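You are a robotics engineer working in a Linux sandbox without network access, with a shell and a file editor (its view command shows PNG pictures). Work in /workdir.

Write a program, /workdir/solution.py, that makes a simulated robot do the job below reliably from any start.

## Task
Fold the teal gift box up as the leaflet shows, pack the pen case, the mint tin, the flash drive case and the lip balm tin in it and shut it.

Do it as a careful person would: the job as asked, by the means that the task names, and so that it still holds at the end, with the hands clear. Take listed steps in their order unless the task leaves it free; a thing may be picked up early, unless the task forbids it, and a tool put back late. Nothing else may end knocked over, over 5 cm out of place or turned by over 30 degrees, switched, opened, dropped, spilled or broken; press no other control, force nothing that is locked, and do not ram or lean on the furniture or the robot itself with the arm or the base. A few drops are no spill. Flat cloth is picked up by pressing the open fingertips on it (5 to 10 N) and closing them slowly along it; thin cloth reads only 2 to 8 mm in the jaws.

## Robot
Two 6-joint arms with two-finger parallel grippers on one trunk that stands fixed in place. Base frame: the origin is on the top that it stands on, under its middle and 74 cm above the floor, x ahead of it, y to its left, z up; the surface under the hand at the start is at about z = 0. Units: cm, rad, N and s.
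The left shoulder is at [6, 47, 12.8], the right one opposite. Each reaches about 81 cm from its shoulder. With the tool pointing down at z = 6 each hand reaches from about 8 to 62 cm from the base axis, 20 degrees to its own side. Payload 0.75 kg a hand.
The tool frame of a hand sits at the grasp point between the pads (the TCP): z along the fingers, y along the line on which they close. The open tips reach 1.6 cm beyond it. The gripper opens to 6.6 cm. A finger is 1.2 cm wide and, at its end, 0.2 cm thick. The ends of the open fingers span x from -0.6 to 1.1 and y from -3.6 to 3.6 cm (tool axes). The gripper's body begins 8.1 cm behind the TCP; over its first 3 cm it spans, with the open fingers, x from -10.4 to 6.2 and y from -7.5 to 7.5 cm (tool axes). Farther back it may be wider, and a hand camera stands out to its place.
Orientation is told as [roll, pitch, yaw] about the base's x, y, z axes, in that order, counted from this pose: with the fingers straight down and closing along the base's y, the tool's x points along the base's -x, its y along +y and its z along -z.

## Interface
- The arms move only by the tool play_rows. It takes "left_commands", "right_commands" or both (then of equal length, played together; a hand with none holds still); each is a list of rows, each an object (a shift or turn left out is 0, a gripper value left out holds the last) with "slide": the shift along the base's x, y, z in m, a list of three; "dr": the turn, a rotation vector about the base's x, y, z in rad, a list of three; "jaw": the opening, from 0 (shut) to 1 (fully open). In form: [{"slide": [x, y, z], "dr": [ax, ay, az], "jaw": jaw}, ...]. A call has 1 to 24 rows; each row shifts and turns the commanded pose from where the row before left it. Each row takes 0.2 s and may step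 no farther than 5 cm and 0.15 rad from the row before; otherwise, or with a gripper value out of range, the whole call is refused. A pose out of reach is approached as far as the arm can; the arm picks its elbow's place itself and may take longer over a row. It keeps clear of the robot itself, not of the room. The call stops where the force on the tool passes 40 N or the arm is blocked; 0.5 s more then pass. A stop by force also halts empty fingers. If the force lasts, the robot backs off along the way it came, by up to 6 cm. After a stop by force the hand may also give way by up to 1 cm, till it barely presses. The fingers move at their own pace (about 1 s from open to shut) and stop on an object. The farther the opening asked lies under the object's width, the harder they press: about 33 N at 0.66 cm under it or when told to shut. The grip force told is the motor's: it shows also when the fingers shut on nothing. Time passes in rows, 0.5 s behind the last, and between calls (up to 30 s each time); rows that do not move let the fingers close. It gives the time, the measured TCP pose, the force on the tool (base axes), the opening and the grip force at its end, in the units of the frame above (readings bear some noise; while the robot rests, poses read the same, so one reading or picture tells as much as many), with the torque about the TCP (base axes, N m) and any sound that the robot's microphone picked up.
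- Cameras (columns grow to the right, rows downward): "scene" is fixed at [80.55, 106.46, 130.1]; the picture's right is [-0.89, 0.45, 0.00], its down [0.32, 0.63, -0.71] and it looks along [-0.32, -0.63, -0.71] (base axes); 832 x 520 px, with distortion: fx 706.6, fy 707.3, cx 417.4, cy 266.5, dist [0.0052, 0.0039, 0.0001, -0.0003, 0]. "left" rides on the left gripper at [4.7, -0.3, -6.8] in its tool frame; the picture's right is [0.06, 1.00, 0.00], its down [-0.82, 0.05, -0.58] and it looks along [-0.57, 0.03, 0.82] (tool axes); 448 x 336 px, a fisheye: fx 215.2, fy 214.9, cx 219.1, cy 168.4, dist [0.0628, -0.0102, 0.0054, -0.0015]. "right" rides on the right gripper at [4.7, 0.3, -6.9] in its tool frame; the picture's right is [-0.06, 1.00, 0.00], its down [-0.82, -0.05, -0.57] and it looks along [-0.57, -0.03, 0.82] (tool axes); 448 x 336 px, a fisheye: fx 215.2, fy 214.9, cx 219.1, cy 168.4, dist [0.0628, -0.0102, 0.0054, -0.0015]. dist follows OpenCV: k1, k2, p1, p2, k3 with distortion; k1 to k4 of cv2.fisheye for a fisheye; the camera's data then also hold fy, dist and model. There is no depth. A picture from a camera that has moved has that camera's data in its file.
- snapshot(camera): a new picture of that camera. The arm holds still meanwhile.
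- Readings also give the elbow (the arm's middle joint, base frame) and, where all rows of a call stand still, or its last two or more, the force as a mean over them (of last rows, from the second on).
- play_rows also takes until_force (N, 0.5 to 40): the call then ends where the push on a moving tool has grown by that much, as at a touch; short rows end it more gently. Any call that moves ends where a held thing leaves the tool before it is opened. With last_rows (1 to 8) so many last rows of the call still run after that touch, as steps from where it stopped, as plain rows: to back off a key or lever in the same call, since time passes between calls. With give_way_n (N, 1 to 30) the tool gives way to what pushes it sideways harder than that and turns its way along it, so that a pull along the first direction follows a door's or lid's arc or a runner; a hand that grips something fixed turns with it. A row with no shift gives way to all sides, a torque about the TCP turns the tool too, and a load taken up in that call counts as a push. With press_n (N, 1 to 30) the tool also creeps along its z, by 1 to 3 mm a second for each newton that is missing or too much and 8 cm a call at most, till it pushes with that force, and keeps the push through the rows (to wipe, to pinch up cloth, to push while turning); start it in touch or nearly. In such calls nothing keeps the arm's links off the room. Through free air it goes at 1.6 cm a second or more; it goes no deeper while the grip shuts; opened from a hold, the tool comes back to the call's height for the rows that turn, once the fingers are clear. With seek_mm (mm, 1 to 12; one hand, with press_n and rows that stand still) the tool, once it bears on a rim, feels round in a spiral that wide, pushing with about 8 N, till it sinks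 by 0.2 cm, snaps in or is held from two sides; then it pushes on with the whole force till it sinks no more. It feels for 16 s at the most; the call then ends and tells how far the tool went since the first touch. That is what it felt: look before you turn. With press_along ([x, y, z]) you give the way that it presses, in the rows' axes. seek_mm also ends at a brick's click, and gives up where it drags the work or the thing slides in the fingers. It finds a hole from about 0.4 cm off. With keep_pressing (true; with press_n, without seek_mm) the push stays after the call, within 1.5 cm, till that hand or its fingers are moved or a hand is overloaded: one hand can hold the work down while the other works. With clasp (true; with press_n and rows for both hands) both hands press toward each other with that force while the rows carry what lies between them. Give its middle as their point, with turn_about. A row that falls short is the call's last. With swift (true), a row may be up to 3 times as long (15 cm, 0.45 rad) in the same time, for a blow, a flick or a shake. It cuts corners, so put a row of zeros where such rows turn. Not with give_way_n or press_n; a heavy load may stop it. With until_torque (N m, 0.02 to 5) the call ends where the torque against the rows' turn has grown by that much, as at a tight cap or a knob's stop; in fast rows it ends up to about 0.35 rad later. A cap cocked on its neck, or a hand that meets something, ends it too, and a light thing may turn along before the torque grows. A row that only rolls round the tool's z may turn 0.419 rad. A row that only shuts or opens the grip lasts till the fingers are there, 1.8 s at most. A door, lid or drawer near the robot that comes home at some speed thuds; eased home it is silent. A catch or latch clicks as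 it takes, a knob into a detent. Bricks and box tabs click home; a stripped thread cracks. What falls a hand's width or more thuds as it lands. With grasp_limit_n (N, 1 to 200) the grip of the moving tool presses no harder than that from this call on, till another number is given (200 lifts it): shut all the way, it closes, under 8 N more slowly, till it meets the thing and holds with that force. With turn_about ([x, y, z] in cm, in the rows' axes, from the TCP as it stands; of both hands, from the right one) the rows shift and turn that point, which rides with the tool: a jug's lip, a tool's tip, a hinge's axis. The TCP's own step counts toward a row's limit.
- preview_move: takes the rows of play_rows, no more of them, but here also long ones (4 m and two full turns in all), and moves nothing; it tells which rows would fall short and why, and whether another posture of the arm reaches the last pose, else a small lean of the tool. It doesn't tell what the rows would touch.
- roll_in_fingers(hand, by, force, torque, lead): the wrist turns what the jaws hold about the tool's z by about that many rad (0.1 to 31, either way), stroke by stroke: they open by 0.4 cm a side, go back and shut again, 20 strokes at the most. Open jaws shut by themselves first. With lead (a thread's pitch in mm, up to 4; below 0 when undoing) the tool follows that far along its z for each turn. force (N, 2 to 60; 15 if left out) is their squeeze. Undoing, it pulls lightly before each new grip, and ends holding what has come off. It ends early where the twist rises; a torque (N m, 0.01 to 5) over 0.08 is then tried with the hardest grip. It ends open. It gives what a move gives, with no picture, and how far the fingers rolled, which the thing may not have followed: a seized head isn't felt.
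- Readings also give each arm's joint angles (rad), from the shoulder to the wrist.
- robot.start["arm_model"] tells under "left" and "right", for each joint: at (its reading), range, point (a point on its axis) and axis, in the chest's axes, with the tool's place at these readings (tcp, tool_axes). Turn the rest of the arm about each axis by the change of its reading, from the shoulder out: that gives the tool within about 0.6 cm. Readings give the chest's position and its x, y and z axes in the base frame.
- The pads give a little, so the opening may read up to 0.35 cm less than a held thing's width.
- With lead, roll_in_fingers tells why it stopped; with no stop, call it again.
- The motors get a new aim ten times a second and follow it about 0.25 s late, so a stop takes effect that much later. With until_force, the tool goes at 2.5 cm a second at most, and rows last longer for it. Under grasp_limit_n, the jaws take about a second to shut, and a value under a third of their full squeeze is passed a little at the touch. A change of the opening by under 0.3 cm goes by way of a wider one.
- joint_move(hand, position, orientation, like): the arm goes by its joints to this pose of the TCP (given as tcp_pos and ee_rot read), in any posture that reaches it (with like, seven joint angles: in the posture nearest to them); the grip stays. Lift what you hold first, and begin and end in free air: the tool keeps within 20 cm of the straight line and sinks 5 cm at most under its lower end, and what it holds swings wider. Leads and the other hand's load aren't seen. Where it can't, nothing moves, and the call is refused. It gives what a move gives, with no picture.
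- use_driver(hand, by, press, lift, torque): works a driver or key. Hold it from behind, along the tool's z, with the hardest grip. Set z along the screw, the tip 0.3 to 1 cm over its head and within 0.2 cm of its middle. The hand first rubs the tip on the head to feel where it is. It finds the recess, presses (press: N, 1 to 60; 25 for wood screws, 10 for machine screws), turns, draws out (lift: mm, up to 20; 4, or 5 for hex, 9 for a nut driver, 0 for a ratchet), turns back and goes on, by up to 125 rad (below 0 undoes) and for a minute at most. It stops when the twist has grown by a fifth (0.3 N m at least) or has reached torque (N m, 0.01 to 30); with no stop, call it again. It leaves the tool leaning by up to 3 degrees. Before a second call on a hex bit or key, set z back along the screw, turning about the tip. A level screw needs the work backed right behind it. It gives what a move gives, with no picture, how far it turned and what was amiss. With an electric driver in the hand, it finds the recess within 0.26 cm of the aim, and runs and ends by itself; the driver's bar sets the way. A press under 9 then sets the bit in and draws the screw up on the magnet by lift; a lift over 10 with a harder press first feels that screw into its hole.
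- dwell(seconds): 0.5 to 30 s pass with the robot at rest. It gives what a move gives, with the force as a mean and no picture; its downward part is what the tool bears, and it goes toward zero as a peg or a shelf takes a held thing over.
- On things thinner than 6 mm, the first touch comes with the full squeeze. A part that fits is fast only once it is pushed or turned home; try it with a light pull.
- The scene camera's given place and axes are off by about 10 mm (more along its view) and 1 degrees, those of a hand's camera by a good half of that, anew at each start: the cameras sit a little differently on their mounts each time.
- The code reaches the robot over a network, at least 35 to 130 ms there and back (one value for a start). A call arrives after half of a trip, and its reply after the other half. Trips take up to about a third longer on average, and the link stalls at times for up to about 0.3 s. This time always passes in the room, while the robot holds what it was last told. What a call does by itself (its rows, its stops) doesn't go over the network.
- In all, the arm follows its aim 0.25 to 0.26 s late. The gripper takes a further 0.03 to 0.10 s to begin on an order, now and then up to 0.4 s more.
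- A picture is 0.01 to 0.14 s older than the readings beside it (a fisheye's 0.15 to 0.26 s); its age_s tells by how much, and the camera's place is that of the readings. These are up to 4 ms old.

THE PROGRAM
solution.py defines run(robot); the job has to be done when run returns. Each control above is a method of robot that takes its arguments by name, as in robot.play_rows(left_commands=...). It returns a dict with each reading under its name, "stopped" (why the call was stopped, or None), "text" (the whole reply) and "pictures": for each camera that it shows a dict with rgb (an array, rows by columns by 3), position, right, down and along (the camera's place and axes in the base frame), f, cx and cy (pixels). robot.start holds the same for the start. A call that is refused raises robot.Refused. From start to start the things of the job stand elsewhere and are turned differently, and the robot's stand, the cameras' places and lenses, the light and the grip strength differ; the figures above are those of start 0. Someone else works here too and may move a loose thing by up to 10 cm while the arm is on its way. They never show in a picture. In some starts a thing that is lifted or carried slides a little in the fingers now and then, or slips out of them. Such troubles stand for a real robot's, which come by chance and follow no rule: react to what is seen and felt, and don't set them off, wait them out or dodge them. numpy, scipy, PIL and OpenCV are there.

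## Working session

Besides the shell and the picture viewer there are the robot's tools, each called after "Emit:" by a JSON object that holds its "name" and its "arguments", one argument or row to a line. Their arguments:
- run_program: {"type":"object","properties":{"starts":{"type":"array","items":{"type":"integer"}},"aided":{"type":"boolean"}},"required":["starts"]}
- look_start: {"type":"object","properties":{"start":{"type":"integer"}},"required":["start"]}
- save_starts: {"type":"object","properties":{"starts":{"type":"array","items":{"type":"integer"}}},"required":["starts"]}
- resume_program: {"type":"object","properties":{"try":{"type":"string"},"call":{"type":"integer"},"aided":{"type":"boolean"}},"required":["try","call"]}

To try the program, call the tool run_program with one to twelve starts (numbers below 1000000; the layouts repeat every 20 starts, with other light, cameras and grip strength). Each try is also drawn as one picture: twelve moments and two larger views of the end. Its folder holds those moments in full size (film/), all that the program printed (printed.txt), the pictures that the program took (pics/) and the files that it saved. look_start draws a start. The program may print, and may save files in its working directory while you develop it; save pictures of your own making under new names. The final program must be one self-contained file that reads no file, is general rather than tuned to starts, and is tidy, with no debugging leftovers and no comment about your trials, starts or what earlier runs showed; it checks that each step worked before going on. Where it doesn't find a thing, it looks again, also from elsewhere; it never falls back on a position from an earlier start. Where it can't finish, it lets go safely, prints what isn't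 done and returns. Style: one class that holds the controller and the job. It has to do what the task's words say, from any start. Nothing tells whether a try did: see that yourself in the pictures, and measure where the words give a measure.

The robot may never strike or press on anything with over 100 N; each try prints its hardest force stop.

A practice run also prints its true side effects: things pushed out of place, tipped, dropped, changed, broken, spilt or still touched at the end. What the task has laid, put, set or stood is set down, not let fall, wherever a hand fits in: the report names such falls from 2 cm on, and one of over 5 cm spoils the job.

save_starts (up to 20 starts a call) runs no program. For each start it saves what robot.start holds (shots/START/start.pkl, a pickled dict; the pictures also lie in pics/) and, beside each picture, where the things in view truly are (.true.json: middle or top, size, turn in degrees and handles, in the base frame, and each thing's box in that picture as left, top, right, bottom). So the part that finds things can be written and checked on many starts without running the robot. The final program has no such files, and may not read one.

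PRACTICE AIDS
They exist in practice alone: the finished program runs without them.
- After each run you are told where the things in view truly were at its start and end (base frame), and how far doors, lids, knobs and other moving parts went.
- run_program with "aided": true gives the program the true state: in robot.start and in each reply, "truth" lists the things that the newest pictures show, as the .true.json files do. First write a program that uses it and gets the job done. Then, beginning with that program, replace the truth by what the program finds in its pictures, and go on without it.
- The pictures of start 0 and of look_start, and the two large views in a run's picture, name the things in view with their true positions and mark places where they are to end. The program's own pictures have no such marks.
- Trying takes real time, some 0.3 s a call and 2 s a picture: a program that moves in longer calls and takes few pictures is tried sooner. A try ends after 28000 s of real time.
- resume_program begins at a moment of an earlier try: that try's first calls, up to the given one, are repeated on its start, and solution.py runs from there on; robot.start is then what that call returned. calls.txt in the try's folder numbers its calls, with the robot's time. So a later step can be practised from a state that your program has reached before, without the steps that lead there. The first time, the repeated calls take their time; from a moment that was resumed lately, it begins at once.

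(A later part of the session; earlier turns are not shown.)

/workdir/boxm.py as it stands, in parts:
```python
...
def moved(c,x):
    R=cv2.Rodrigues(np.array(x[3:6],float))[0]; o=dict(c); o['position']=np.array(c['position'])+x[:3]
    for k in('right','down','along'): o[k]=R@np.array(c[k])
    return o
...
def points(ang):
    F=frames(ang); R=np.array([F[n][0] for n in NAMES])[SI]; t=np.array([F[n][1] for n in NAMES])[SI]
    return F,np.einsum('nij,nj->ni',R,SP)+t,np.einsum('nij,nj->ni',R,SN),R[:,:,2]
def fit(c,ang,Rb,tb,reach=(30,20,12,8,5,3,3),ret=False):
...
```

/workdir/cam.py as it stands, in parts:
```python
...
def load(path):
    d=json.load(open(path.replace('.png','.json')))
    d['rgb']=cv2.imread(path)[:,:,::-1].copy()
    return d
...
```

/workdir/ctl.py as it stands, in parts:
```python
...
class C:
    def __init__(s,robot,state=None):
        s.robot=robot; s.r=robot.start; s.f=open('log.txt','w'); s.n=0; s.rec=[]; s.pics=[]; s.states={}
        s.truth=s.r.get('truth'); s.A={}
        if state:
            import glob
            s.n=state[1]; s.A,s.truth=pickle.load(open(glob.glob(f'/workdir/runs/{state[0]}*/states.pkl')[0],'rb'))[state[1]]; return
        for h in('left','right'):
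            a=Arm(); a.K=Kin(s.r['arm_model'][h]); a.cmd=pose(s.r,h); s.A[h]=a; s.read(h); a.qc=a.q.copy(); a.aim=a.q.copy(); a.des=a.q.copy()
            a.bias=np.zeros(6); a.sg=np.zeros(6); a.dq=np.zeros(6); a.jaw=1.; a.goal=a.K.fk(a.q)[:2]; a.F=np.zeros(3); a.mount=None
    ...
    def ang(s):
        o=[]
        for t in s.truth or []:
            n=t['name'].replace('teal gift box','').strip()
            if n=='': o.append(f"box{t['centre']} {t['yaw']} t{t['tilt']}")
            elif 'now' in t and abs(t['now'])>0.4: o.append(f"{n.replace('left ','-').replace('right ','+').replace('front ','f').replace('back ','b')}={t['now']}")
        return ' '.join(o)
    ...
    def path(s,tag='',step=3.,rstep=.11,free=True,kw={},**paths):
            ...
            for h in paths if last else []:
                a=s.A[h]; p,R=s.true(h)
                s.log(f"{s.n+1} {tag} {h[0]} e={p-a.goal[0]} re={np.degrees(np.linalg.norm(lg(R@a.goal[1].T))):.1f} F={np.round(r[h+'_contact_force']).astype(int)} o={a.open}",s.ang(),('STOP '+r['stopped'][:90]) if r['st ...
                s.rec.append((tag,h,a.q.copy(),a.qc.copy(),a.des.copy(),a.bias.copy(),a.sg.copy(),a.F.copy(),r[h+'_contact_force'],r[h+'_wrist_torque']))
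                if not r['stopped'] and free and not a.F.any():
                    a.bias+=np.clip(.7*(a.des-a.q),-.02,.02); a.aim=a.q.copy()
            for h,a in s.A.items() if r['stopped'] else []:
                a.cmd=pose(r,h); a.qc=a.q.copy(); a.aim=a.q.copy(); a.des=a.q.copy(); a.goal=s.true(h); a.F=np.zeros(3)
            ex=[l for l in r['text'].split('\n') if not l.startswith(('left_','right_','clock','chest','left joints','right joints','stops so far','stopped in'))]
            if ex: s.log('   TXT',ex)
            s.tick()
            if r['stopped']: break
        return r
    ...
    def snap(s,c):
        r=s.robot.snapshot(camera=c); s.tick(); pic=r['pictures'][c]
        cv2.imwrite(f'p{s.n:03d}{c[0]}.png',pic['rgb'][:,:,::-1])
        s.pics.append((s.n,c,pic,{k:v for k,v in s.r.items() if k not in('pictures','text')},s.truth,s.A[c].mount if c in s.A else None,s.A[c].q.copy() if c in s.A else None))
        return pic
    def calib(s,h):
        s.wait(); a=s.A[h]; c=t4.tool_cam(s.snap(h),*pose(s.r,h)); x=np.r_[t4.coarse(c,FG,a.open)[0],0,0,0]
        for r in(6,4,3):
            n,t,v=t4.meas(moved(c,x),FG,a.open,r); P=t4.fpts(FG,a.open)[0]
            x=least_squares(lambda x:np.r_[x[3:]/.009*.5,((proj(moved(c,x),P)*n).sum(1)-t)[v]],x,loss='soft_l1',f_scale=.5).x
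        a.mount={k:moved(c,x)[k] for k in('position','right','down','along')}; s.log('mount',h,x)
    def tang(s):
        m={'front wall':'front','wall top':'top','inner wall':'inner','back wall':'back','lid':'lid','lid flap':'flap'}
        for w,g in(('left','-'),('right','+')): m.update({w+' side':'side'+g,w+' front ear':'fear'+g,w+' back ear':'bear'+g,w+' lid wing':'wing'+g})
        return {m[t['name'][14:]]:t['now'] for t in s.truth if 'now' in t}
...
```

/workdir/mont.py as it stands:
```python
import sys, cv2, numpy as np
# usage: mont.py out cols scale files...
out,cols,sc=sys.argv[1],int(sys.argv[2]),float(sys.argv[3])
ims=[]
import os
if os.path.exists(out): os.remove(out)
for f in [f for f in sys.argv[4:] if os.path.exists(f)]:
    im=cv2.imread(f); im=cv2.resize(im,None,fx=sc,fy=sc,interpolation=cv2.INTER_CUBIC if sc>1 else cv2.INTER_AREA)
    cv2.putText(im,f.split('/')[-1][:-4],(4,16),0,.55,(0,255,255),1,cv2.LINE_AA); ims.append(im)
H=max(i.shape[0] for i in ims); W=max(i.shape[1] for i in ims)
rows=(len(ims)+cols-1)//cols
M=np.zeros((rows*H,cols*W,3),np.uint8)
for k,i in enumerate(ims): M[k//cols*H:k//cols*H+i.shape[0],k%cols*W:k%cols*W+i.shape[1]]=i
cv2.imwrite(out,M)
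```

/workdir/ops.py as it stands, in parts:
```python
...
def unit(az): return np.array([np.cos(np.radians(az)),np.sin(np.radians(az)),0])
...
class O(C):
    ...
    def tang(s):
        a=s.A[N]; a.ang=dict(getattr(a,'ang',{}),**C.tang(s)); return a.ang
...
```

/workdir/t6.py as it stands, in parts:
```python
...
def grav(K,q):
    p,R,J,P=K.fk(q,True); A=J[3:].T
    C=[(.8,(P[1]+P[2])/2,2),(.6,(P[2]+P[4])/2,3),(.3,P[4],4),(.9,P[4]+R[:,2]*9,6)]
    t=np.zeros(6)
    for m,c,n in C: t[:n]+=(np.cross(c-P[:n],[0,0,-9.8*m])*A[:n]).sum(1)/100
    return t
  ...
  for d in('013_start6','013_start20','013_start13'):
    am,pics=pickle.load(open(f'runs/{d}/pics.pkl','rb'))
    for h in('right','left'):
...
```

```bash
cd /workdir; cat > t8.py <<'E'
from t6 import *
am,rec=pickle.load(open(f'runs/014_start21/rec.pkl','rb'))
h='left'; K=Kin(am[h]); X=[r for r in rec if r[0]==h and r[1]=='free']
for r in X[:24]:
    D=np.degrees(r[3]-r[2]); G=grav(K,r[2]); J=K.fk(r[2])[2]
    print(np.degrees(r[2]).round().astype(int),r[4].astype(int),((D+G*np.array([0,.16,.2,.8,.8,0]))*r[4]).round(1),np.array(r[5]),np.array(r[6]))
Y=[];A=[];W=[]
for d in('014_start6','014_start21'):
  am,rec=pickle.load(open(f'runs/{d}/rec.pkl','rb'))
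  for h in('right','left'):
    K=Kin(am[h]); X=[r for r in rec if r[0]==h and r[1]=='free']
    D=np.degrees([r[3]-r[2] for r in X]); S=np.array([r[4] for r in X]); G=np.array([grav(K,r[2]) for r in X])
    Y.append(D); A.append(np.c_[S,G[:,1:5],np.ones(len(X))])
Y=np.vstack(Y);A=np.vstack(A); c=np.linalg.lstsq(A,Y,rcond=None)[0]; print(c.T); e=Y-A@c; print(e.std(0)); print(np.corrcoef(e.T)); print([np.corrcoef(e[0::2,j],e[1::2,j])[0,1].round(2) for j in range(6)])
E
python t8.py
```

```text
[ 48  -3 120  14  65 -37] [ 1 -1 -1 -1  1  1] [0.3 0.6 0.2 0.3 0.  0.5] [ 0.7  0.2 -4.3] [-0.17 -0.07  0.03]
[ 47  -1 122  17  62 -40] [-1  1  1  1 -1 -1] [ 0.1  0.9  0.5  0.  -0.1 -0.2] [0. 0. 1.] [-0.02 -0.07  0.01]
[ 65   9 100  24  51 -18] [-1  1  1 -1 -1  1] [-0.1  1.2  0.7  0.5  0.1  0.5] [ 1.2 -0.4  3.3] [ 0.13  0.13 -0.07]
[ 66   8  98  26  53 -20] [ 1 -1 -1  1  1 -1] [ 0.3  0.9 -0.1  0.3  0.2  0.3] [ 1.  -1.4 -3.5] [-0.08 -0.09  0.04]
[ 58  36  58  23  83 -37] [-1 -1  1  1  1 -1] [0.3 1.1 0.9 0.2 0.2 0.1] [ 2.1 -4.7 -0.5] [-0.05 -0.12  0.05]
[ 60  37  56  20  81 -34] [ 1  1 -1 -1 -1  1] [ 0.2  1.3 -0.1  0.2  0.3  0.1] [-5.1  9.4 -1.9] [ 0.04  0.09 -0.09]
[ 56  27  85  31  54 -56] [-1 -1 -1  1 -1  1] [ 0.3  1.  -0.1  0.1 -0.  -0.3] [ 2.2 -2.4 -2.2] [ 0.12  0.04 -0.1 ]
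[ 58  27  88  29  57 -60] [ 1  1  1 -1  1 -1] [0.3 1.5 0.2 0.4 0.2 0. ] [ 0.1 -1.5  2.2] [-0.07 -0.04  0.08]
[ 42  31  71  33  82 -83] [-1 -1  1  1 -1  1] [0.2 1.3 0.9 0.2 0.2 0.2] [ 7.9 -7.5  0.3] [ 0.13  0.07 -0.14]
[ 43  31  70  30  84 -86] [ 1  1 -1 -1  1 -1] [ 0.3  1.6  0.5  0.4  0.6 -0.2] [-6.   5.3 -0.8] [-0.1  -0.06  0.08]
[ 55  20  89  28  68 -63] [ 1 -1 -1 -1  1  1] [ 0.2  1.3 -0.3  0.2  0.1 -0.1] [ 0.   0.  -3.8] [-0.15 -0.09  0.1 ]
[ 53  21  91  31  65 -66] [-1  1  1  1 -1 -1] [ 0.   1.   1.1 -0.   0.3 -0.1] [-0.3 -0.4  2.6] [ 0.08  0.08 -0.07]
[ 43   9 111  43  71 -78] [-1  1  1  1  1  1] [ 0.2  0.8  1.1  0.1 -0.1  0. ] [ 0.2 -0.4  1.8] [-0.03 -0.19  0.07]
[ 44   8 109  40  69 -81] [ 1 -1 -1 -1 -1 -1] [ 0.3  1.  -0.1  0.3  0.5 -0. ] [ 1.1 -0.3 -3.9] [-0.01  0.16 -0.03]
[ 48  20  90  43  62 -15] [ 1 -1 -1  1  1  1] [ 0.3  0.7  1.  -0.2  0.7  0.7] [-0.4  0.2 -4.6] [ 0.02 -0.16  0.09]
[ 46  22  91  40  60 -17] [-1  1  1 -1 -1 -1] [-0.   1.   0.4  0.5 -0.2 -0.4] [ 0.7 -1.   1.8] [ 0.03  0.14 -0.12]
[ 36  18  96  22  67 -71] [-1 -1  1  1  1 -1] [0.2 1.  0.5 0.  0.5 0.2] [ 5.5 -4.6 -2. ] [-0.06 -0.15  0.04]
[ 38  18  94  19  64 -68] [ 1  1 -1 -1 -1  1] [ 0.   1.3  0.5  0.2 -0.1  0.1] [-5.1  4.1  0.4] [ 0.07  0.17 -0.06]
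[  26    2  121   37   59 -101] [-1 -1  1  1 -1  1] [-0.   1.1  0.6  0.   0.1  0.3] [ 5.8 -3.2 -0.4] [ 0.08  0.1  -0.14]
[  28    4  119   34   61 -103] [ 1  1 -1 -1  1 -1] [ 0.4  0.8 -0.   0.3  0.2 -0.1] [-5.7  3.2 -1.2] [-0.08 -0.12  0.12]
[ 57  38  54  15  70 -47] [ 1 -1 -1  1 -1  1] [ 0.3  0.6 -0.5 -0.   0.5  0.2] [ 0.3  1.1 -1.7] [ 0.14  0.06 -0.07]
[ 56  39  57  12  72 -50] [-1  1  1 -1  1 -1] [0.1 1.5 0.5 0.  0.1 0.2] [-3.6  4.7 -0.2] [-0.19 -0.06  0.03]
[67 13 90  1 76  8] [-1 -1 -1 -1 -1 -1] [ 0.3  0.9 -0.1 -0.1  0.6  0.2] [ 0.1 -2.  -2.9] [ 0.16  0.13 -0.04]
[68 14 92  4 79 10] [1 1 1 1 1 1] [ 0.2  1.   1.2  0.2 -0.1  0.2] [0.5 0.3 2.2] [-0.12 -0.09 -0.03]
[[ 0.17  0.02  0.   -0.01 -0.01  0.01 -0.   -0.1  -0.15  0.31  0.41]
 [ 0.03  0.97  0.04 -0.05  0.03 -0.01 -0.15  0.16 -0.05 -0.25 -0.79]
 [-0.01 -0.    0.34  0.04 -0.01  0.02 -0.02 -0.13 -0.08  0.44  0.32]
 [-0.   -0.01 -0.01  0.16  0.01 -0.04 -0.02  0.29 -0.57 -0.43 -1.01]
 [ 0.   -0.    0.03 -0.01  0.22 -0.02  0.02 -0.04  0.07 -0.74  0.02]
 [-0.01  0.04 -0.   -0.03 -0.02  0.17  0.01 -0.22  0.09  0.18  0.88]]
[0.18 0.28 0.41 0.18 0.26 0.28]
[[ 1.    0.07 -0.08 -0.5  -0.14  0.77]
 [ 0.07  1.   -0.66  0.    0.26  0.08]
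 [-0.08 -0.66  1.    0.2  -0.71 -0.25]
 [-0.5   0.    0.2   1.   -0.17 -0.72]
 [-0.14  0.26 -0.71 -0.17  1.    0.15]
 [ 0.77  0.08 -0.25 -0.72  0.15  1.  ]]
[np.float64(0.53), np.float64(0.12), np.float64(0.48), np.float64(0.19), np.float64(0.4), np.float64(0.4)]
```

```bash
cd /workdir; cat > t8.py <<'E'
from t6 import *
for d in('014_start6','014_start21'):
  am,rec=pickle.load(open(f'runs/{d}/rec.pkl','rb'))
  for h in('right','left'):
    K=Kin(am[h]); X=[r for r in rec if r[0]==h and r[1]=='free']
    def f(x):
        o=[]
        for r in X:
            g=grav(K,r[2]); e=r[3]-r[2]-np.radians((x[:6]+np.r_[0,x[6],0,0,0,0]*abs(g))*r[4]+np.r_[0,x[7:11],0]*g)
            v=K.fk(r[2])[2]@e; o.append(np.r_[v[:3],v[3:]*10])
        return np.ravel(o)
    z=least_squares(f,np.zeros(11)); e=z.fun.reshape(-1,6); print(d,h,z.x,e.std(0),e.mean(0))
print(e[:20])
E
python t8.py
```

```text
014_start6 right [ 0.15  0.41  0.49  0.16  0.24  0.17  0.08 -0.18 -0.07 -0.37  0.31] [0.11 0.1  0.1  0.03 0.02 0.02] [-0.01 -0.02  0.01  0.02  0.    0.  ]
014_start6 left [ 0.16  0.33  0.33  0.13  0.21  0.16  0.09 -0.16 -0.09 -0.84 -0.06] [0.11 0.12 0.11 0.02 0.02 0.02] [-0.02 -0.03 -0.01  0.   -0.01 -0.01]
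014_start21 right [ 0.15  0.35  0.31  0.13  0.23  0.12  0.08 -0.17 -0.06 -0.54 -0.32] [0.11 0.11 0.14 0.02 0.03 0.02] [-0.04 -0.    0.02  0.01 -0.    0.  ]
014_start21 left [ 0.16  0.68  0.34  0.08  0.14  0.11  0.05 -0.15 -0.1  -1.15 -0.7 ] [0.1  0.1  0.15 0.03 0.03 0.02] [-0.02 -0.02  0.    0.01 -0.02 -0.01]
[[ 0.11 -0.13 -0.05  0.03 -0.03  0.02]
 [ 0.01 -0.05  0.17  0.01 -0.01  0.01]
 [-0.12 -0.03 -0.1   0.05 -0.03 -0.02]
 [-0.13 -0.04 -0.01 -0.    0.   -0.05]
 [ 0.07  0.12 -0.06  0.03  0.02  0.02]
 [ 0.08  0.01 -0.05  0.01 -0.05  0.  ]
 [ 0.09  0.13 -0.05  0.02 -0.02 -0.06]
 [ 0.1  -0.16 -0.06  0.01 -0.06 -0.04]
 [ 0.    0.04  0.1  -0.01 -0.01  0.02]
 [ 0.02 -0.03 -0.05  0.08 -0.01 -0.04]
 [-0.03  0.11  0.07  0.   -0.05 -0.05]
 [-0.14  0.09 -0.1   0.05 -0.01  0.  ]
 [-0.02  0.13 -0.04  0.01 -0.03  0.01]
 [ 0.05  0.01 -0.04  0.02 -0.08  0.  ]
 [ 0.14 -0.21  0.23  0.02 -0.02 -0.03]
 [-0.06 -0.05  0.25  0.04 -0.05 -0.03]
 [-0.    0.05  0.09  0.03  0.01 -0.04]
 [ 0.24  0.01  0.09  0.02 -0.03 -0.01]
 [-0.03 -0.06  0.14  0.   -0.03 -0.03]
 [-0.08  0.01  0.06  0.04 -0.03 -0.04]]
```

```bash
cd /workdir; cat > t8.py <<'E'
from t6 import *
for d in('014_start6','014_start21'):
  am,rec=pickle.load(open(f'runs/{d}/rec.pkl','rb'))
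  for h in('right','left'):
    K=Kin(am[h]); X=[r for r in rec if r[0]==h and r[1]=='free']
    def f(x):
        o=[]
        for r in X:
            g=grav(K,r[2]); J=K.fk(r[2])[2]; t=(x[:6]+np.r_[0,x[6],x[7],0,0,0]*abs(g))*r[4]
            o.append(-np.linalg.pinv(J[:3].T/100)@t+x[8:11]-r[5])
        return np.ravel(o)
    z=least_squares(f,np.zeros(11)); e=z.fun.reshape(-1,3); print(d,h,z.x,e.std(0))
    if h=='right':
        X=[r for r in rec if r[0]==h and r[1] in('down','up')]; X=[r for r in X if r[5][2]>5]
        for a,b in zip(X,X[1:]):
            J=K.fk(a[2])[2]; dq=(b[3]-b[2])-(a[3]-a[2]); print('  dq',np.degrees(dq),'tau',J.T@np.r_[(np.array(b[5])-a[5])/100,np.array(b[6])-a[6]],'dF',np.array(b[5])-a[5],'pred',-np.linalg.pinv(J[:3].T/100)@(KP*dq))
E
python t8.py
```

```text
014_start6 right [  0.07   0.13  -2.71  -0.07  -0.18 485.54   0.16   1.05   0.37   0.44  -0.59] [1.02 1.32 1.66]
  dq [ 0.26  0.49  0.03  0.3  -0.45 -0.62] tau [-0.27 -1.76  1.28 -0.66  1.46  0.25] dF [-8.1 -7.6 14.8] pred [-4.32 -8.98 13.55]
  dq [ 0.03 -0.68 -0.16 -0.69  0.38  0.88] tau [-0.23  1.13 -2.19  0.8  -1.85 -0.27] dF [  9.3   6.4 -12.7] pred [  4.1    7.44 -16.38]
  dq [-0.06 -0.6  -0.14 -0.63  0.37  0.75] tau [-0.04  1.42 -0.53  0.26 -1.15 -0.16] dF [  5.1   3.7 -11. ] pred [  3.78   7.63 -14.93]
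014_start6 left [    0.       0.16    -2.29     0.05    -0.13 -5157.48     0.18     0.91     0.44    -0.37    -0.69] [1.64 1.84 1.99]
014_start21 right [   0.17    0.2    -4.07    0.01    0.02 -219.95    0.13    1.2     0.7     0.83   -0.39] [1.57 1.65 1.75]
  dq [ 0.26  0.58 -0.01  0.24 -0.43 -0.53] tau [-0.59 -1.25 -0.52 -0.12  0.5   0.04] dF [-1.5 -5.   8.2] pred [ -5.49 -10.47  15.53]
  dq [ 0.15  0.7   0.01  0.33 -0.39 -0.85] tau [ 0.81  2.23  1.03 -0.04 -1.24 -0.11] dF [  2.4   7.5 -14.9] pred [ -6.06 -10.73  17.74]
  dq [ 0.09  0.64  0.07  0.45 -0.38 -0.69] tau [-0.88 -0.98 -0.44 -0.27  0.4   0.  ] dF [-0.9 -6.9  7. ] pred [-5.   -8.88 15.94]
  dq [ 0.03  0.66  0.07  0.54 -0.28 -0.89] tau [-0.15 -1.18  0.21 -0.14  0.93  0.17] dF [-3.7 -3.7  9.2] pred [-5.01 -8.73 16.02]
  dq [-0.   -0.65 -0.12 -0.67  0.36  0.73] tau [-0.04  1.12 -0.17  0.04 -1.07 -0.14] dF [ 3.4  2.7 -8.7] pred [  4.58   8.02 -15.89]
  dq [-0.06 -0.63 -0.11 -0.64  0.36  0.6 ] tau [ 0.04  1.18 -0.15  0.29 -0.92 -0.04] dF [ 3.5  3.8 -9. ] pred [  4.53   8.44 -15.53]
014_start21 left [   -0.06     0.18    -1.16     0.01    -0.22 -1015.01     0.18     0.68     0.1     -0.14    -0.74] [1.58 2.05 2.11]
```

```bash
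cd /workdir; cat > t8.py <<'E'
from t6 import *; from ops import ori,unit
am,rec=pickle.load(open(f'runs/014_start21/rec.pkl','rb'))
for h,p,az in(('right',(20,-31.5,0),-90),('right',(30,-26.5,0),-90),('left',(20,-2.5,0),90),('left',(30,-2.5,0),90),('right',(37,-22,0),0),('right',(47,-17,0),-20),('right',(3,-20,0),180)):
  for t in(45,30,20,10):
    K=Kin(am[h]); R=ori(az,t,0); R=R if (R[:,0]@[-1,-1 if h=='right' else 1,0])>0 else ori(az,t,180); q,e=K.ik(np.array(p)-R[:,2]*1.6,R,K.at); J=K.fk(q)[2][:3]
    S=np.linalg.inv(J@np.diag(1/KP/100)@J.T); o=-unit(az); d=np.array([0,0,-1.])
    print(h,p,t,np.degrees(q).round(),'e%.1f Khh %.0f Khv %.0f Kvv %.0f'%(e,o@S@o,o@S@d,d@S@d))
E
python t8.py
```

```text
right (20, -31.5, 0) 45 [  1.  -5. 164.  71.  48. -61.] e0.0 Khh 71 Khv 61 Kvv 79
right (20, -31.5, 0) 30 [ 19. -16. 161.  52.  37. -25.] e0.0 Khh 53 Khv 55 Kvv 94
right (20, -31.5, 0) 20 [ 30. -17. 157.  32.  34.   4.] e0.0 Khh 36 Khv 39 Kvv 84
right (20, -31.5, 0) 10 [ 40. -15. 152.  13.  37.  30.] e0.0 Khh 22 Khv 23 Kvv 69
right (30, -26.5, 0) 45 [ 12.   8. 143.  73.  46. -50.] e0.0 Khh 27 Khv 19 Kvv 32
right (30, -26.5, 0) 30 [ 22.   3. 139.  51.  37. -19.] e0.0 Khh 22 Khv 18 Kvv 36
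right (30, -26.5, 0) 20 [ 29.   2. 135.  31.  36.   5.] e0.0 Khh 18 Khv 14 Kvv 35
right (30, -26.5, 0) 10 [ 35.   4. 131.  13.  40.  25.] e0.0 Khh 13 Khv 10 Kvv 32
left (20, -2.5, 0) 45 [ 68.  23. 116.  97.  16. -23.] e0.0 Khh 44 Khv 23 Kvv 20
left (20, -2.5, 0) 30 [ 70.  25. 105.  24.  24.  50.] e0.0 Khh 24 Khv 14 Kvv 16
left (20, -2.5, 0) 20 [72. 28. 95. 10. 38. 65.] e0.0 Khh 18 Khv 11 Kvv 14
left (20, -2.5, 0) 10 [73. 32. 85.  4. 53. 71.] e0.0 Khh 15 Khv 8 Kvv 13
left (30, -2.5, 0) 45 [ 55.  30. 104.  74.  25.  -9.] e0.0 Khh 33 Khv 16 Kvv 15
left (30, -2.5, 0) 30 [58. 31. 93. 29. 33. 37.] e0.0 Khh 21 Khv 11 Kvv 13
left (30, -2.5, 0) 20 [60. 34. 83. 14. 46. 52.] e0.0 Khh 16 Khv 9 Kvv 12
left (30, -2.5, 0) 10 [62. 40. 72.  5. 60. 60.] e0.0 Khh 14 Khv 7 Kvv 11
right (37, -22, 0) 45 [ 28.  47.  71.  20. 103. -64.] e0.0 Khh 12 Khv -0 Kvv 11
right (37, -22, 0) 30 [ 31.  36.  83.  15.  87. -63.] e0.0 Khh 10 Khv -1 Kvv 13
right (37, -22, 0) 20 [ 33.  30.  91.  11.  76. -61.] e0.0 Khh 9 Khv -2 Kvv 15
right (37, -22, 0) 10 [ 36.  24.  99.   6.  65. -57.] e0.0 Khh 9 Khv -4 Kvv 17
right (47, -17, 0) 45 [ 24.  76.  11.  36. 122. -35.] e0.1 Khh 10 Khv -0 Kvv 8
right (47, -17, 0) 30 [ 27.  56.  46.  22.  99. -43.] e0.0 Khh 8 Khv -1 Kvv 9
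right (47, -17, 0) 20 [ 30.  48.  57.  15.  88. -43.] e0.0 Khh 7 Khv -2 Kvv 10
right (47, -17, 0) 10 [ 33.  42.  67.   8.  77. -39.] e0.0 Khh 7 Khv -2 Kvv 11
right (3, -20, 0) 45 [124.  18. 126. -38.  70.  59.] e0.0 Khh 11 Khv 5 Kvv 22
right (3, -20, 0) 30 [117.   9. 130. -31.  59.  48.] e0.0 Khh 10 Khv 5 Kvv 29
right (3, -20, 0) 20 [111.   5. 132. -24.  53.  37.] e0.0 Khh 9 Khv 3 Kvv 33
right (3, -20, 0) 10 [104.   2. 134. -13.  48.  23.] e0.0 Khh 10 Khv 1 Kvv 36
```

```bash
cd /workdir; python mont.py v/a.png 2 2 runs/010_start13/p040r.png runs/012_start6/p015r.png runs/012_start6/p007r.png runs/012_start6/p035l.png
```

```text
(no output)
```

View /workdir/v/a.png

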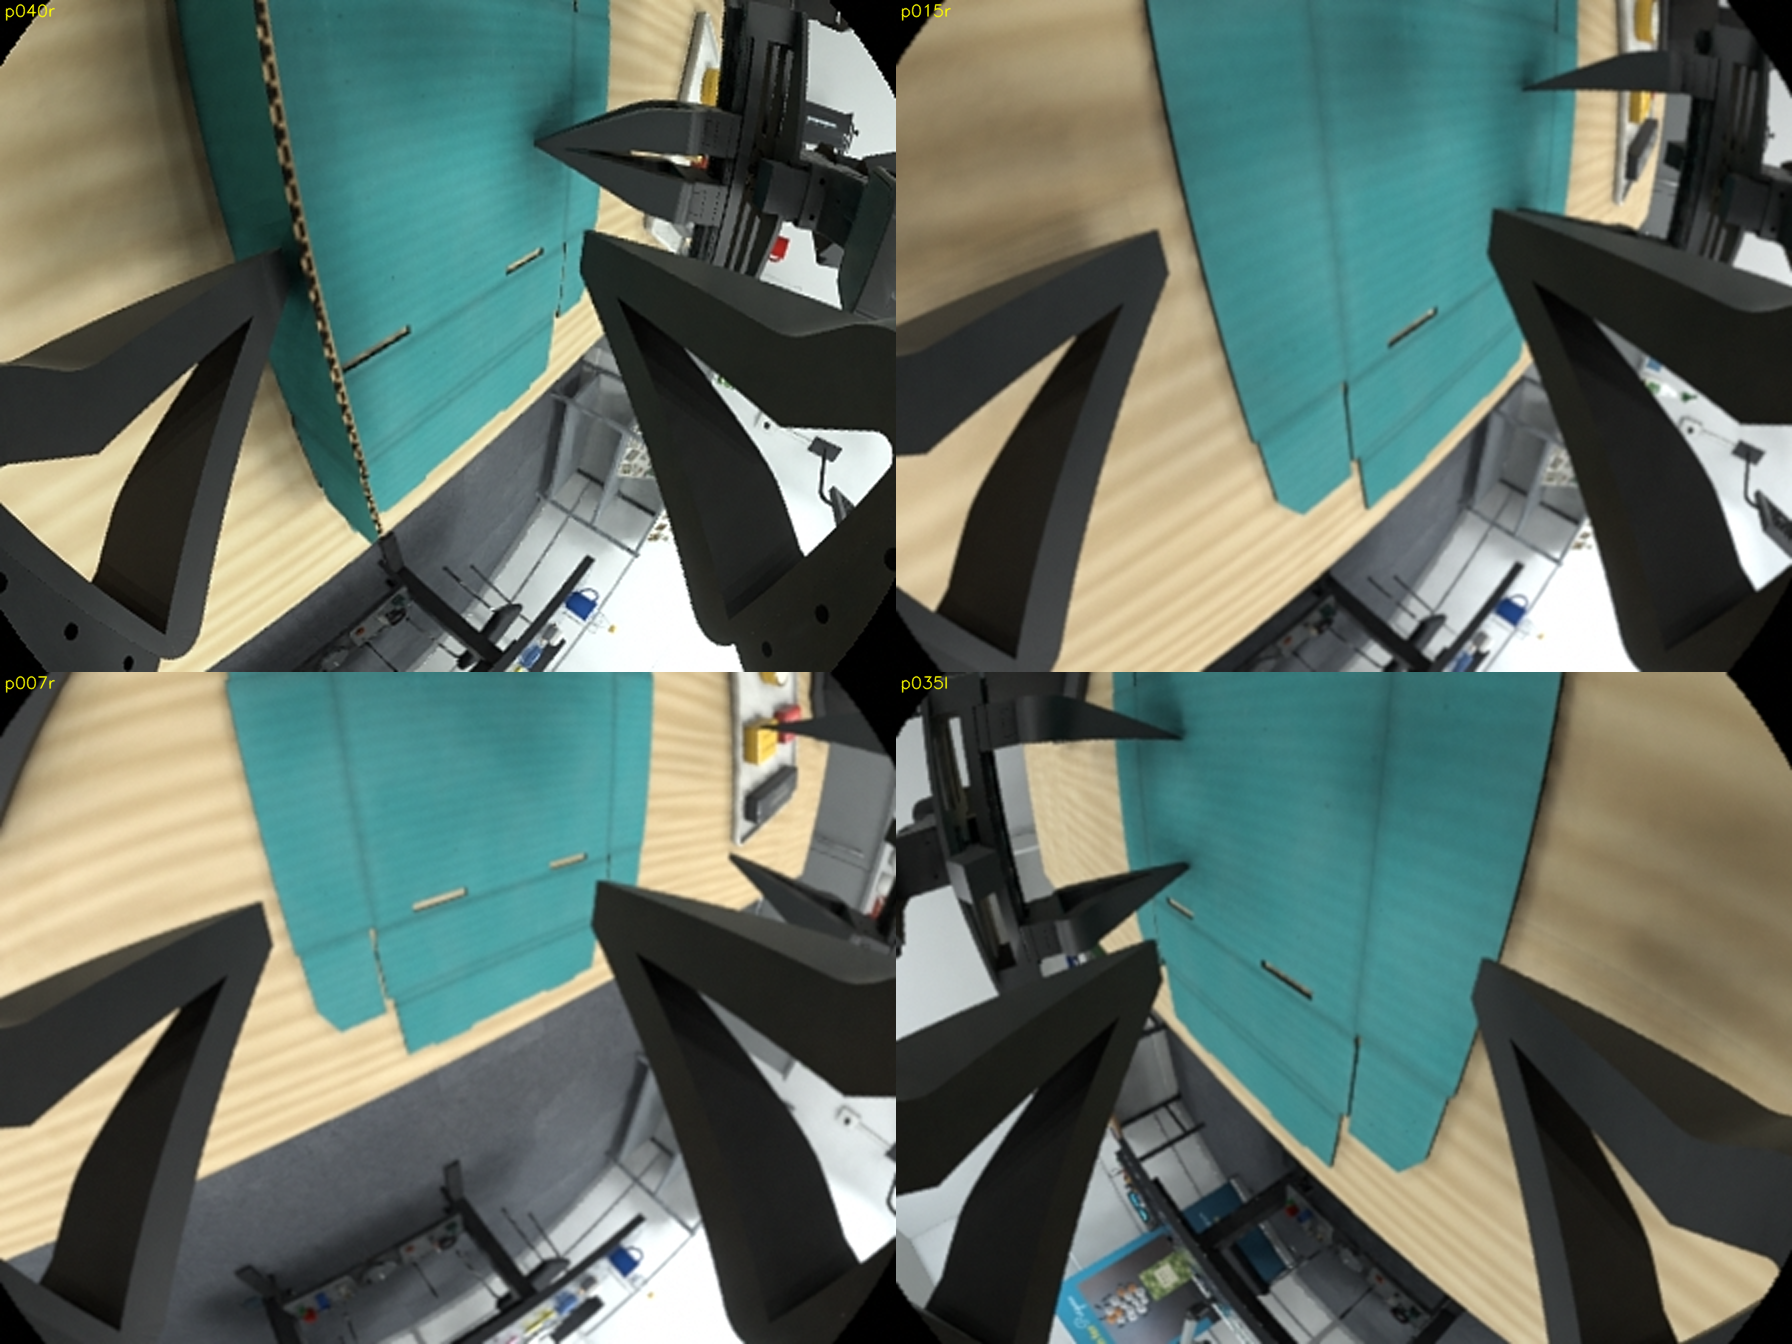

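```bash
cd /workdir; mkdir -p src; cat > src/a_head.py <<'E'
"""Fold the teal gift box, pack the four items in it and shut it.

Work is planned in the box's frame: u runs toward the front wall, v to its left,
z up, in cm; angles are in degrees unless they are joint angles.
"""
from types import SimpleNamespace

import cv2
import numpy as np
from scipy.optimize import least_squares
from scipy.spatial.transform import Rotation

X, Y, Z = np.eye(3)
DOWN = np.diag([-1.0, 1.0, -1.0])  # tool axes at zero roll, pitch and yaw

# Arm: the joints that move, and how they yield to gravity, friction and load.
JOINTS = [0, 1, 3, 4, 5, 6]
STIFFNESS = np.array([150, 300, 300, 40, 70, 20.0])  # N m / rad
FRICTION = np.radians([0.16, 0.42, 0.35, 0.13, 0.22, 0.15])
LOAD_FRICTION = np.radians([0, 0.078, 0, 0, 0, 0])  # per N m of gravity
SAG = np.radians([0, 0.165, 0.085, 0.7, 0.2, 0])  # per N m of gravity
# Unknown errors of an arm: joint offsets, base shift, base tilt, tool tilt, flex.
ARM_SIGMA = np.r_[np.radians([1.2, 1.5, 1.5, 4, 2, 4]), 0.7, 0.7, 0.3,
                  np.radians([0.3, 0.3, 0.35, 0.35, 0.1, 0.15])]
TIP = np.array([0.35, 0.0, 1.6])  # between the fingertips, tool axes

# The blank. Panel: parent, point on its hinge, hinge axis, outline when flat.
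CARD = 0.3


def mirror(outline):
    return [(u, -v) for u, v in outline][::-1]


def both(half):
    return half + mirror(half)


PANELS = {
    "base": (None, (0, 0), (1, 0), both([(7.15, 9.65), (-7.15, 9.65)])),
    "front": ("base", (7.15, 0), (0, -1), both([(11.85, 9.65), (7.15, 9.65)])),
    "top": ("front", (11.85, 0), (0, -1), both([(12.5, 9.3), (11.85, 9.3)])),
    "inner": ("top", (12.5, 0), (0, -1), both(
        [(16.95, 3.65), (17.25, 3.8), (17.25, 6.9), (16.95, 7.05), (16.95, 9.0), (12.5, 9.25)])),
    "back": ("base", (-7.15, 0), (0, 1), both([(-7.15, 9.65), (-11.9, 9.65)])),
    "lid": ("back", (-11.9, 0), (0, 1), both([(-11.9, 9.25), (-25.2, 9.25)])),
    "flap": ("lid", (-25.2, 0), (0, 1), both([(-25.2, 8.6), (-29.0, 7.5)])),
}
for _s, _n, _m in ((1, "+", list), (-1, "-", mirror)):
    PANELS["side" + _n] = ("base", (0, 9.65 * _s), (_s, 0), _m(
        [(6.85, 9.65), (6.85, 14.35), (-6.95, 14.35), (-6.95, 9.65)]))
    PANELS["front ear" + _n] = ("side" + _n, (6.85, 0), (0, -1), _m(
        [(12.75, 9.95), (12.75, 13.1), (10.8, 14.15), (6.85, 14.15), (6.85, 9.95)]))
    PANELS["back ear" + _n] = ("side" + _n, (-6.95, 0), (0, 1), _m(
        [(-6.95, 9.95), (-6.95, 14.15), (-10.3, 14.15), (-12.25, 13.3), (-12.25, 9.95)]))
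    PANELS["wing" + _n] = ("lid", (0, 9.25 * _s), (_s, 0), _m(
        [(-12.3, 9.25), (-12.8, 10.2), (-14.2, 11.6), (-16.5, 12.9), (-22.9, 12.9), (-24.3, 9.25)]))
NAMES = list(PANELS)
SLOT = [(6.15, 3.55), (6.15, 7.15), (6.7, 7.15), (6.7, 3.55)]


class Trouble(Exception):
    """A step could not be done."""


# ---------------------------------------------------------------- geometry

def turn(vector):
    return cv2.Rodrigues(np.array(vector, float))[0]


def about(axis, degrees):
    return turn(axis * np.radians(degrees))


def turn_of(matrix):
    return Rotation.from_matrix(matrix).as_rotvec()


def heading(degrees):
    return about(Z, degrees)[:, 0]


def leaning(toward, tilt, spin=0):
    """Tool axes with the hand leaning to a heading; at no spin the -y finger is the lower."""
    return about(Z, toward + 90) @ about(X, tilt) @ about(Z, spin) @ DOWN


def forward(arm, q):
    """Tool place, axes, Jacobian and gravity torques at joint angles q."""
    R, t, axes, points = np.eye(3), np.zeros(3), np.zeros((6, 3)), np.zeros((6, 3))
    for i in range(6):
        axes[i], points[i] = R @ arm.axes[i], R @ arm.points[i] + t
        R = R @ turn(arm.axes[i] * (q[i] - arm.at[i]))
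        t = points[i] - R @ arm.points[i]
    p, R = R @ arm.tcp + t, R @ arm.tool
    J = np.vstack([np.cross(axes, p - points).T, axes.T])
    weight = np.zeros(6)
    for mass, centre, n in ((0.8, points[1:3].mean(0), 2), (0.6, points[[2, 4]].mean(0), 3),
                            (0.3, points[4], 4), (0.9, points[4] + 9 * R[:, 2], 6)):
        d = centre - points[:n]
        weight[:n] += 0.098 * mass * (d[:, 0] * axes[:n, 1] - d[:, 1] * axes[:n, 0])
    return p, R, J, weight


def actual(arm, q, error):
    """Where the tool truly is when the joints read q."""
    flex = np.r_[0, error[13:15], 0, 0, 0] * forward(arm, q)[3]
    p, R, J, _ = forward(arm, q + error[:6] + flex)
    base, tilt = turn([*error[9:11], 0]), turn([*error[11:13], 0])
    p = base @ (p - arm.points[1]) + arm.points[1] + error[6:9]
    return p + base @ R @ (TIP - tilt @ TIP), base @ R @ tilt, J


def inverse(model, p, R, q):
    """Joint angles near q that bring a model's tool to a pose, and the miss in cm."""
    q = np.array(q, float)
    for _ in range(60):
        at, axes, J = model(q)[:3]
        miss = np.r_[p - at, 20 * turn_of(R @ axes.T)]
        if np.linalg.norm(miss) < 2e-3:
            break
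        J = np.vstack([J[:3], 20 * J[3:]])
        step = J.T @ np.linalg.solve(J @ J.T + 0.3 * np.eye(6), miss)
        q += step * min(1, 0.4 / abs(step).max())
    return q, np.linalg.norm(miss)


def panel_frames(angles):
    """Each panel's turn and shift from the flat blank, in the box's frame."""
    frames = {"base": (np.eye(3), np.zeros(3))}
    for name in NAMES[1:]:
        parent, point, axis, _ = PANELS[name]
        R, p = about(np.array([*axis, 0.0]), angles[name]), np.array([*point, CARD / 2])
        above, shift = frames[parent]
        frames[name] = (above @ R, above @ (p - R @ p) + shift)
    return frames


def within(outline, points):
    a = np.array(outline, float)
    b, x, y = np.roll(a, -1, 0), points[:, :1], points[:, 1:2]
    crossing = (b[:, 0] - a[:, 0]) * (y - a[:, 1]) / (b[:, 1] - a[:, 1] + 1e-12) + a[:, 0]
    return (((a[:, 1] > y) != (b[:, 1] > y)) & (x < crossing)).sum(1) % 2 == 1


def first_panel(frames, eye, points):
    """How far along the rays from the eye through the points card is met (1 is the point)."""
    best = np.full(len(points), np.inf)
    for name, (R, t) in frames.items():
        start, ray = (eye - t) @ R, (points - eye) @ R
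        s = (CARD / 2 - start[2]) / (ray[:, 2] + 1e-12)
        hit = (s > 0) & (s < best) & within(PANELS[name][3], start + s[:, None] * ray)
        best[hit] = s[hit]
    return best


def edge_samples():
    """Points along every panel's outline: place, outward way, panel, whether on a cut edge."""
    rows = []
    for index, name in enumerate(NAMES):
        for ring in [PANELS[name][3]] + ([SLOT, mirror(SLOT)] if name == "base" else []):
            for a, b in zip(np.array(ring, float), np.roll(ring, -1, 0)):
                length = np.linalg.norm(b - a)
                count = int(length / 0.4) if length > 0.9 else 0
                rows += [[*(a + (b - a) * (k + 0.5) / count), CARD / 2,
                          (b - a)[1] / length, (a - b)[0] / length, 0, index] for k in range(count)]
    rows = np.array(rows)
    place, out, panel = rows[:, :3], rows[:, 3:6], rows[:, 6].astype(int)
    joined = sum(within(PANELS[n][3], place + 0.1 * out) & (panel != i) for i, n in enumerate(NAMES))
    return place, out, panel, joined == 0


def carried_by(name, hinge):
    return name is not None and (name == hinge or carried_by(PANELS[name][0], hinge))


EDGE, EDGE_OUT, EDGE_PANEL, EDGE_CUT = edge_samples()
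CARRIES = np.array([[carried_by(name, hinge) for hinge in NAMES] for name in NAMES])


# ---------------------------------------------------------------- pictures

def camera_axes(camera):
    return np.array([camera["right"], camera["down"], camera["along"]], float)


def carried(camera, R, shift):
    """The camera after its frame is turned and shifted."""
    right, down, along = camera_axes(camera) @ R.T
    return dict(camera, position=R @ camera["position"] + shift, right=right, down=down, along=along)


def project(camera, points):
    q, k = (points - np.array(camera["position"])) @ camera_axes(camera).T, camera["dist"]
    if camera["model"] == "fisheye":
        r = np.hypot(q[..., 0], q[..., 1]) + 1e-9
        a = np.arctan2(r, q[..., 2])
        scale = a * np.polyval([k[3], k[2], k[1], k[0], 1], np.minimum(a * a, 3)) / r
    else:
        depth = np.maximum(q[..., 2], 1e-3)
        r2 = np.minimum((q[..., 0] ** 2 + q[..., 1] ** 2) / depth ** 2, 2)
        scale = (1 + r2 * (k[0] + r2 * k[1])) / depth
    return q[..., :2] * scale[..., None] * [camera["f"], camera["fy"]] + [camera["cx"], camera["cy"]]


def sample(image, pixels):
    """Image values at any array of pixel places; zero outside the image."""
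    flat = np.clip(pixels.reshape(-1, 2), -9, 9999).astype(np.float32)
    padded = np.pad(flat, ((0, 1024 - len(flat) % 1024), (0, 0))).reshape(-1, 1024, 2)
    values = cv2.remap(image, padded, None, cv2.INTER_LINEAR, borderValue=0)
    return values.reshape(-1, *image.shape[2:])[:len(flat)].reshape(pixels.shape[:-1] + image.shape[2:])


def across(camera, points, along, outward):
    """Pixels of points on edges, and the unit pixel ways across those edges, pointing outward."""
    pixels = project(camera, points)
    way = (project(camera, points + 0.02 * along) - pixels)[:, ::-1] * [1, -1]
    way *= np.sign((way * (project(camera, points + 0.02 * outward) - pixels)).sum(1))[:, None]
    return pixels, way / (np.linalg.norm(way, axis=1)[:, None] + 1e-12)


def colour_maps(rgb):
    """Teal strength, teal purity, and where the view is free of the robot's black parts."""
    image = cv2.GaussianBlur(rgb.astype(np.float32), (0, 0), 0.6)
    strength = image[..., 1:].mean(2) - image[..., 0]
    purity = strength / (image.mean(2) + 25)
    dark = ((image.max(2) < 0.45 * np.percentile(image.max(2), 90)) & (purity < 0.25)).astype(np.uint8)
    solid = cv2.dilate(cv2.morphologyEx(dark, cv2.MORPH_OPEN, np.ones((8, 8))), np.ones((5, 5)))
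    return strength, purity, (1 - solid).astype(np.float32)


def finger_edges(opening):
    """Points on the fingers' outlines as the hand's camera sees them, in tool axes."""
    front, back = np.array([0.836, opening / 2 + 0.317, 1.6]), np.array([-0.136, opening / 2, 1.6])
    lines = ((front, np.array([0.2, 0.417, -1]), np.linspace(0.3, 2.5, 10), [1, 0, 0.3]),
             (back, np.array([-0.37, 0.104, -1]), np.linspace(0.3, 5, 12), [0, -1, 0]),
             (back, 0.972 * X, np.linspace(0.2, 0.8, 5), [0, -1, 0]))
    rows = np.array([np.array([start + t * way, way, out]) * [1, side, 1]
                     for side in (-1, 1) for start, way, ts, out in lines for t in ts])
    return rows[:, 0], rows[:, 1], rows[:, 2]


def mount_from_fingers(camera, opening):
    """The hand camera's true place in tool axes, from where it shows the fingers."""
    def nudged(x):
        R = turn(x[3:])
        return carried(camera, R, camera["position"] - R @ camera["position"] + x[:3])

    value = camera["rgb"].astype(np.float32).max(2)
    points, along, outward = finger_edges(opening)
    soft, way = np.log(cv2.GaussianBlur(value, (0, 0), 1.5) + 20), across(camera, points, along, outward)[1]
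    x = np.zeros(6)
    for span, step, gap in ((2.4, 0.2, 4), (0.2, 0.05, 2)):
        line = np.arange(-span, span + 0.01, step)
        shifts = np.stack(np.meshgrid(line, line, line), -1).reshape(-1, 3) + x[:3]
        pixels = project(camera, points - shifts[:, None])
        contrast = sample(soft, pixels + gap * way) - sample(soft, pixels - gap * way)
        x[:3] = shifts[np.minimum(contrast, 0.8).mean(1).argmax()]
    sharp = cv2.GaussianBlur(value, (0, 0), 0.6)
    for reach in (6, 4, 3):
        pixels, way = across(nudged(x), points, along, outward)
        steps = np.arange(-reach, reach + 0.01, 0.25)
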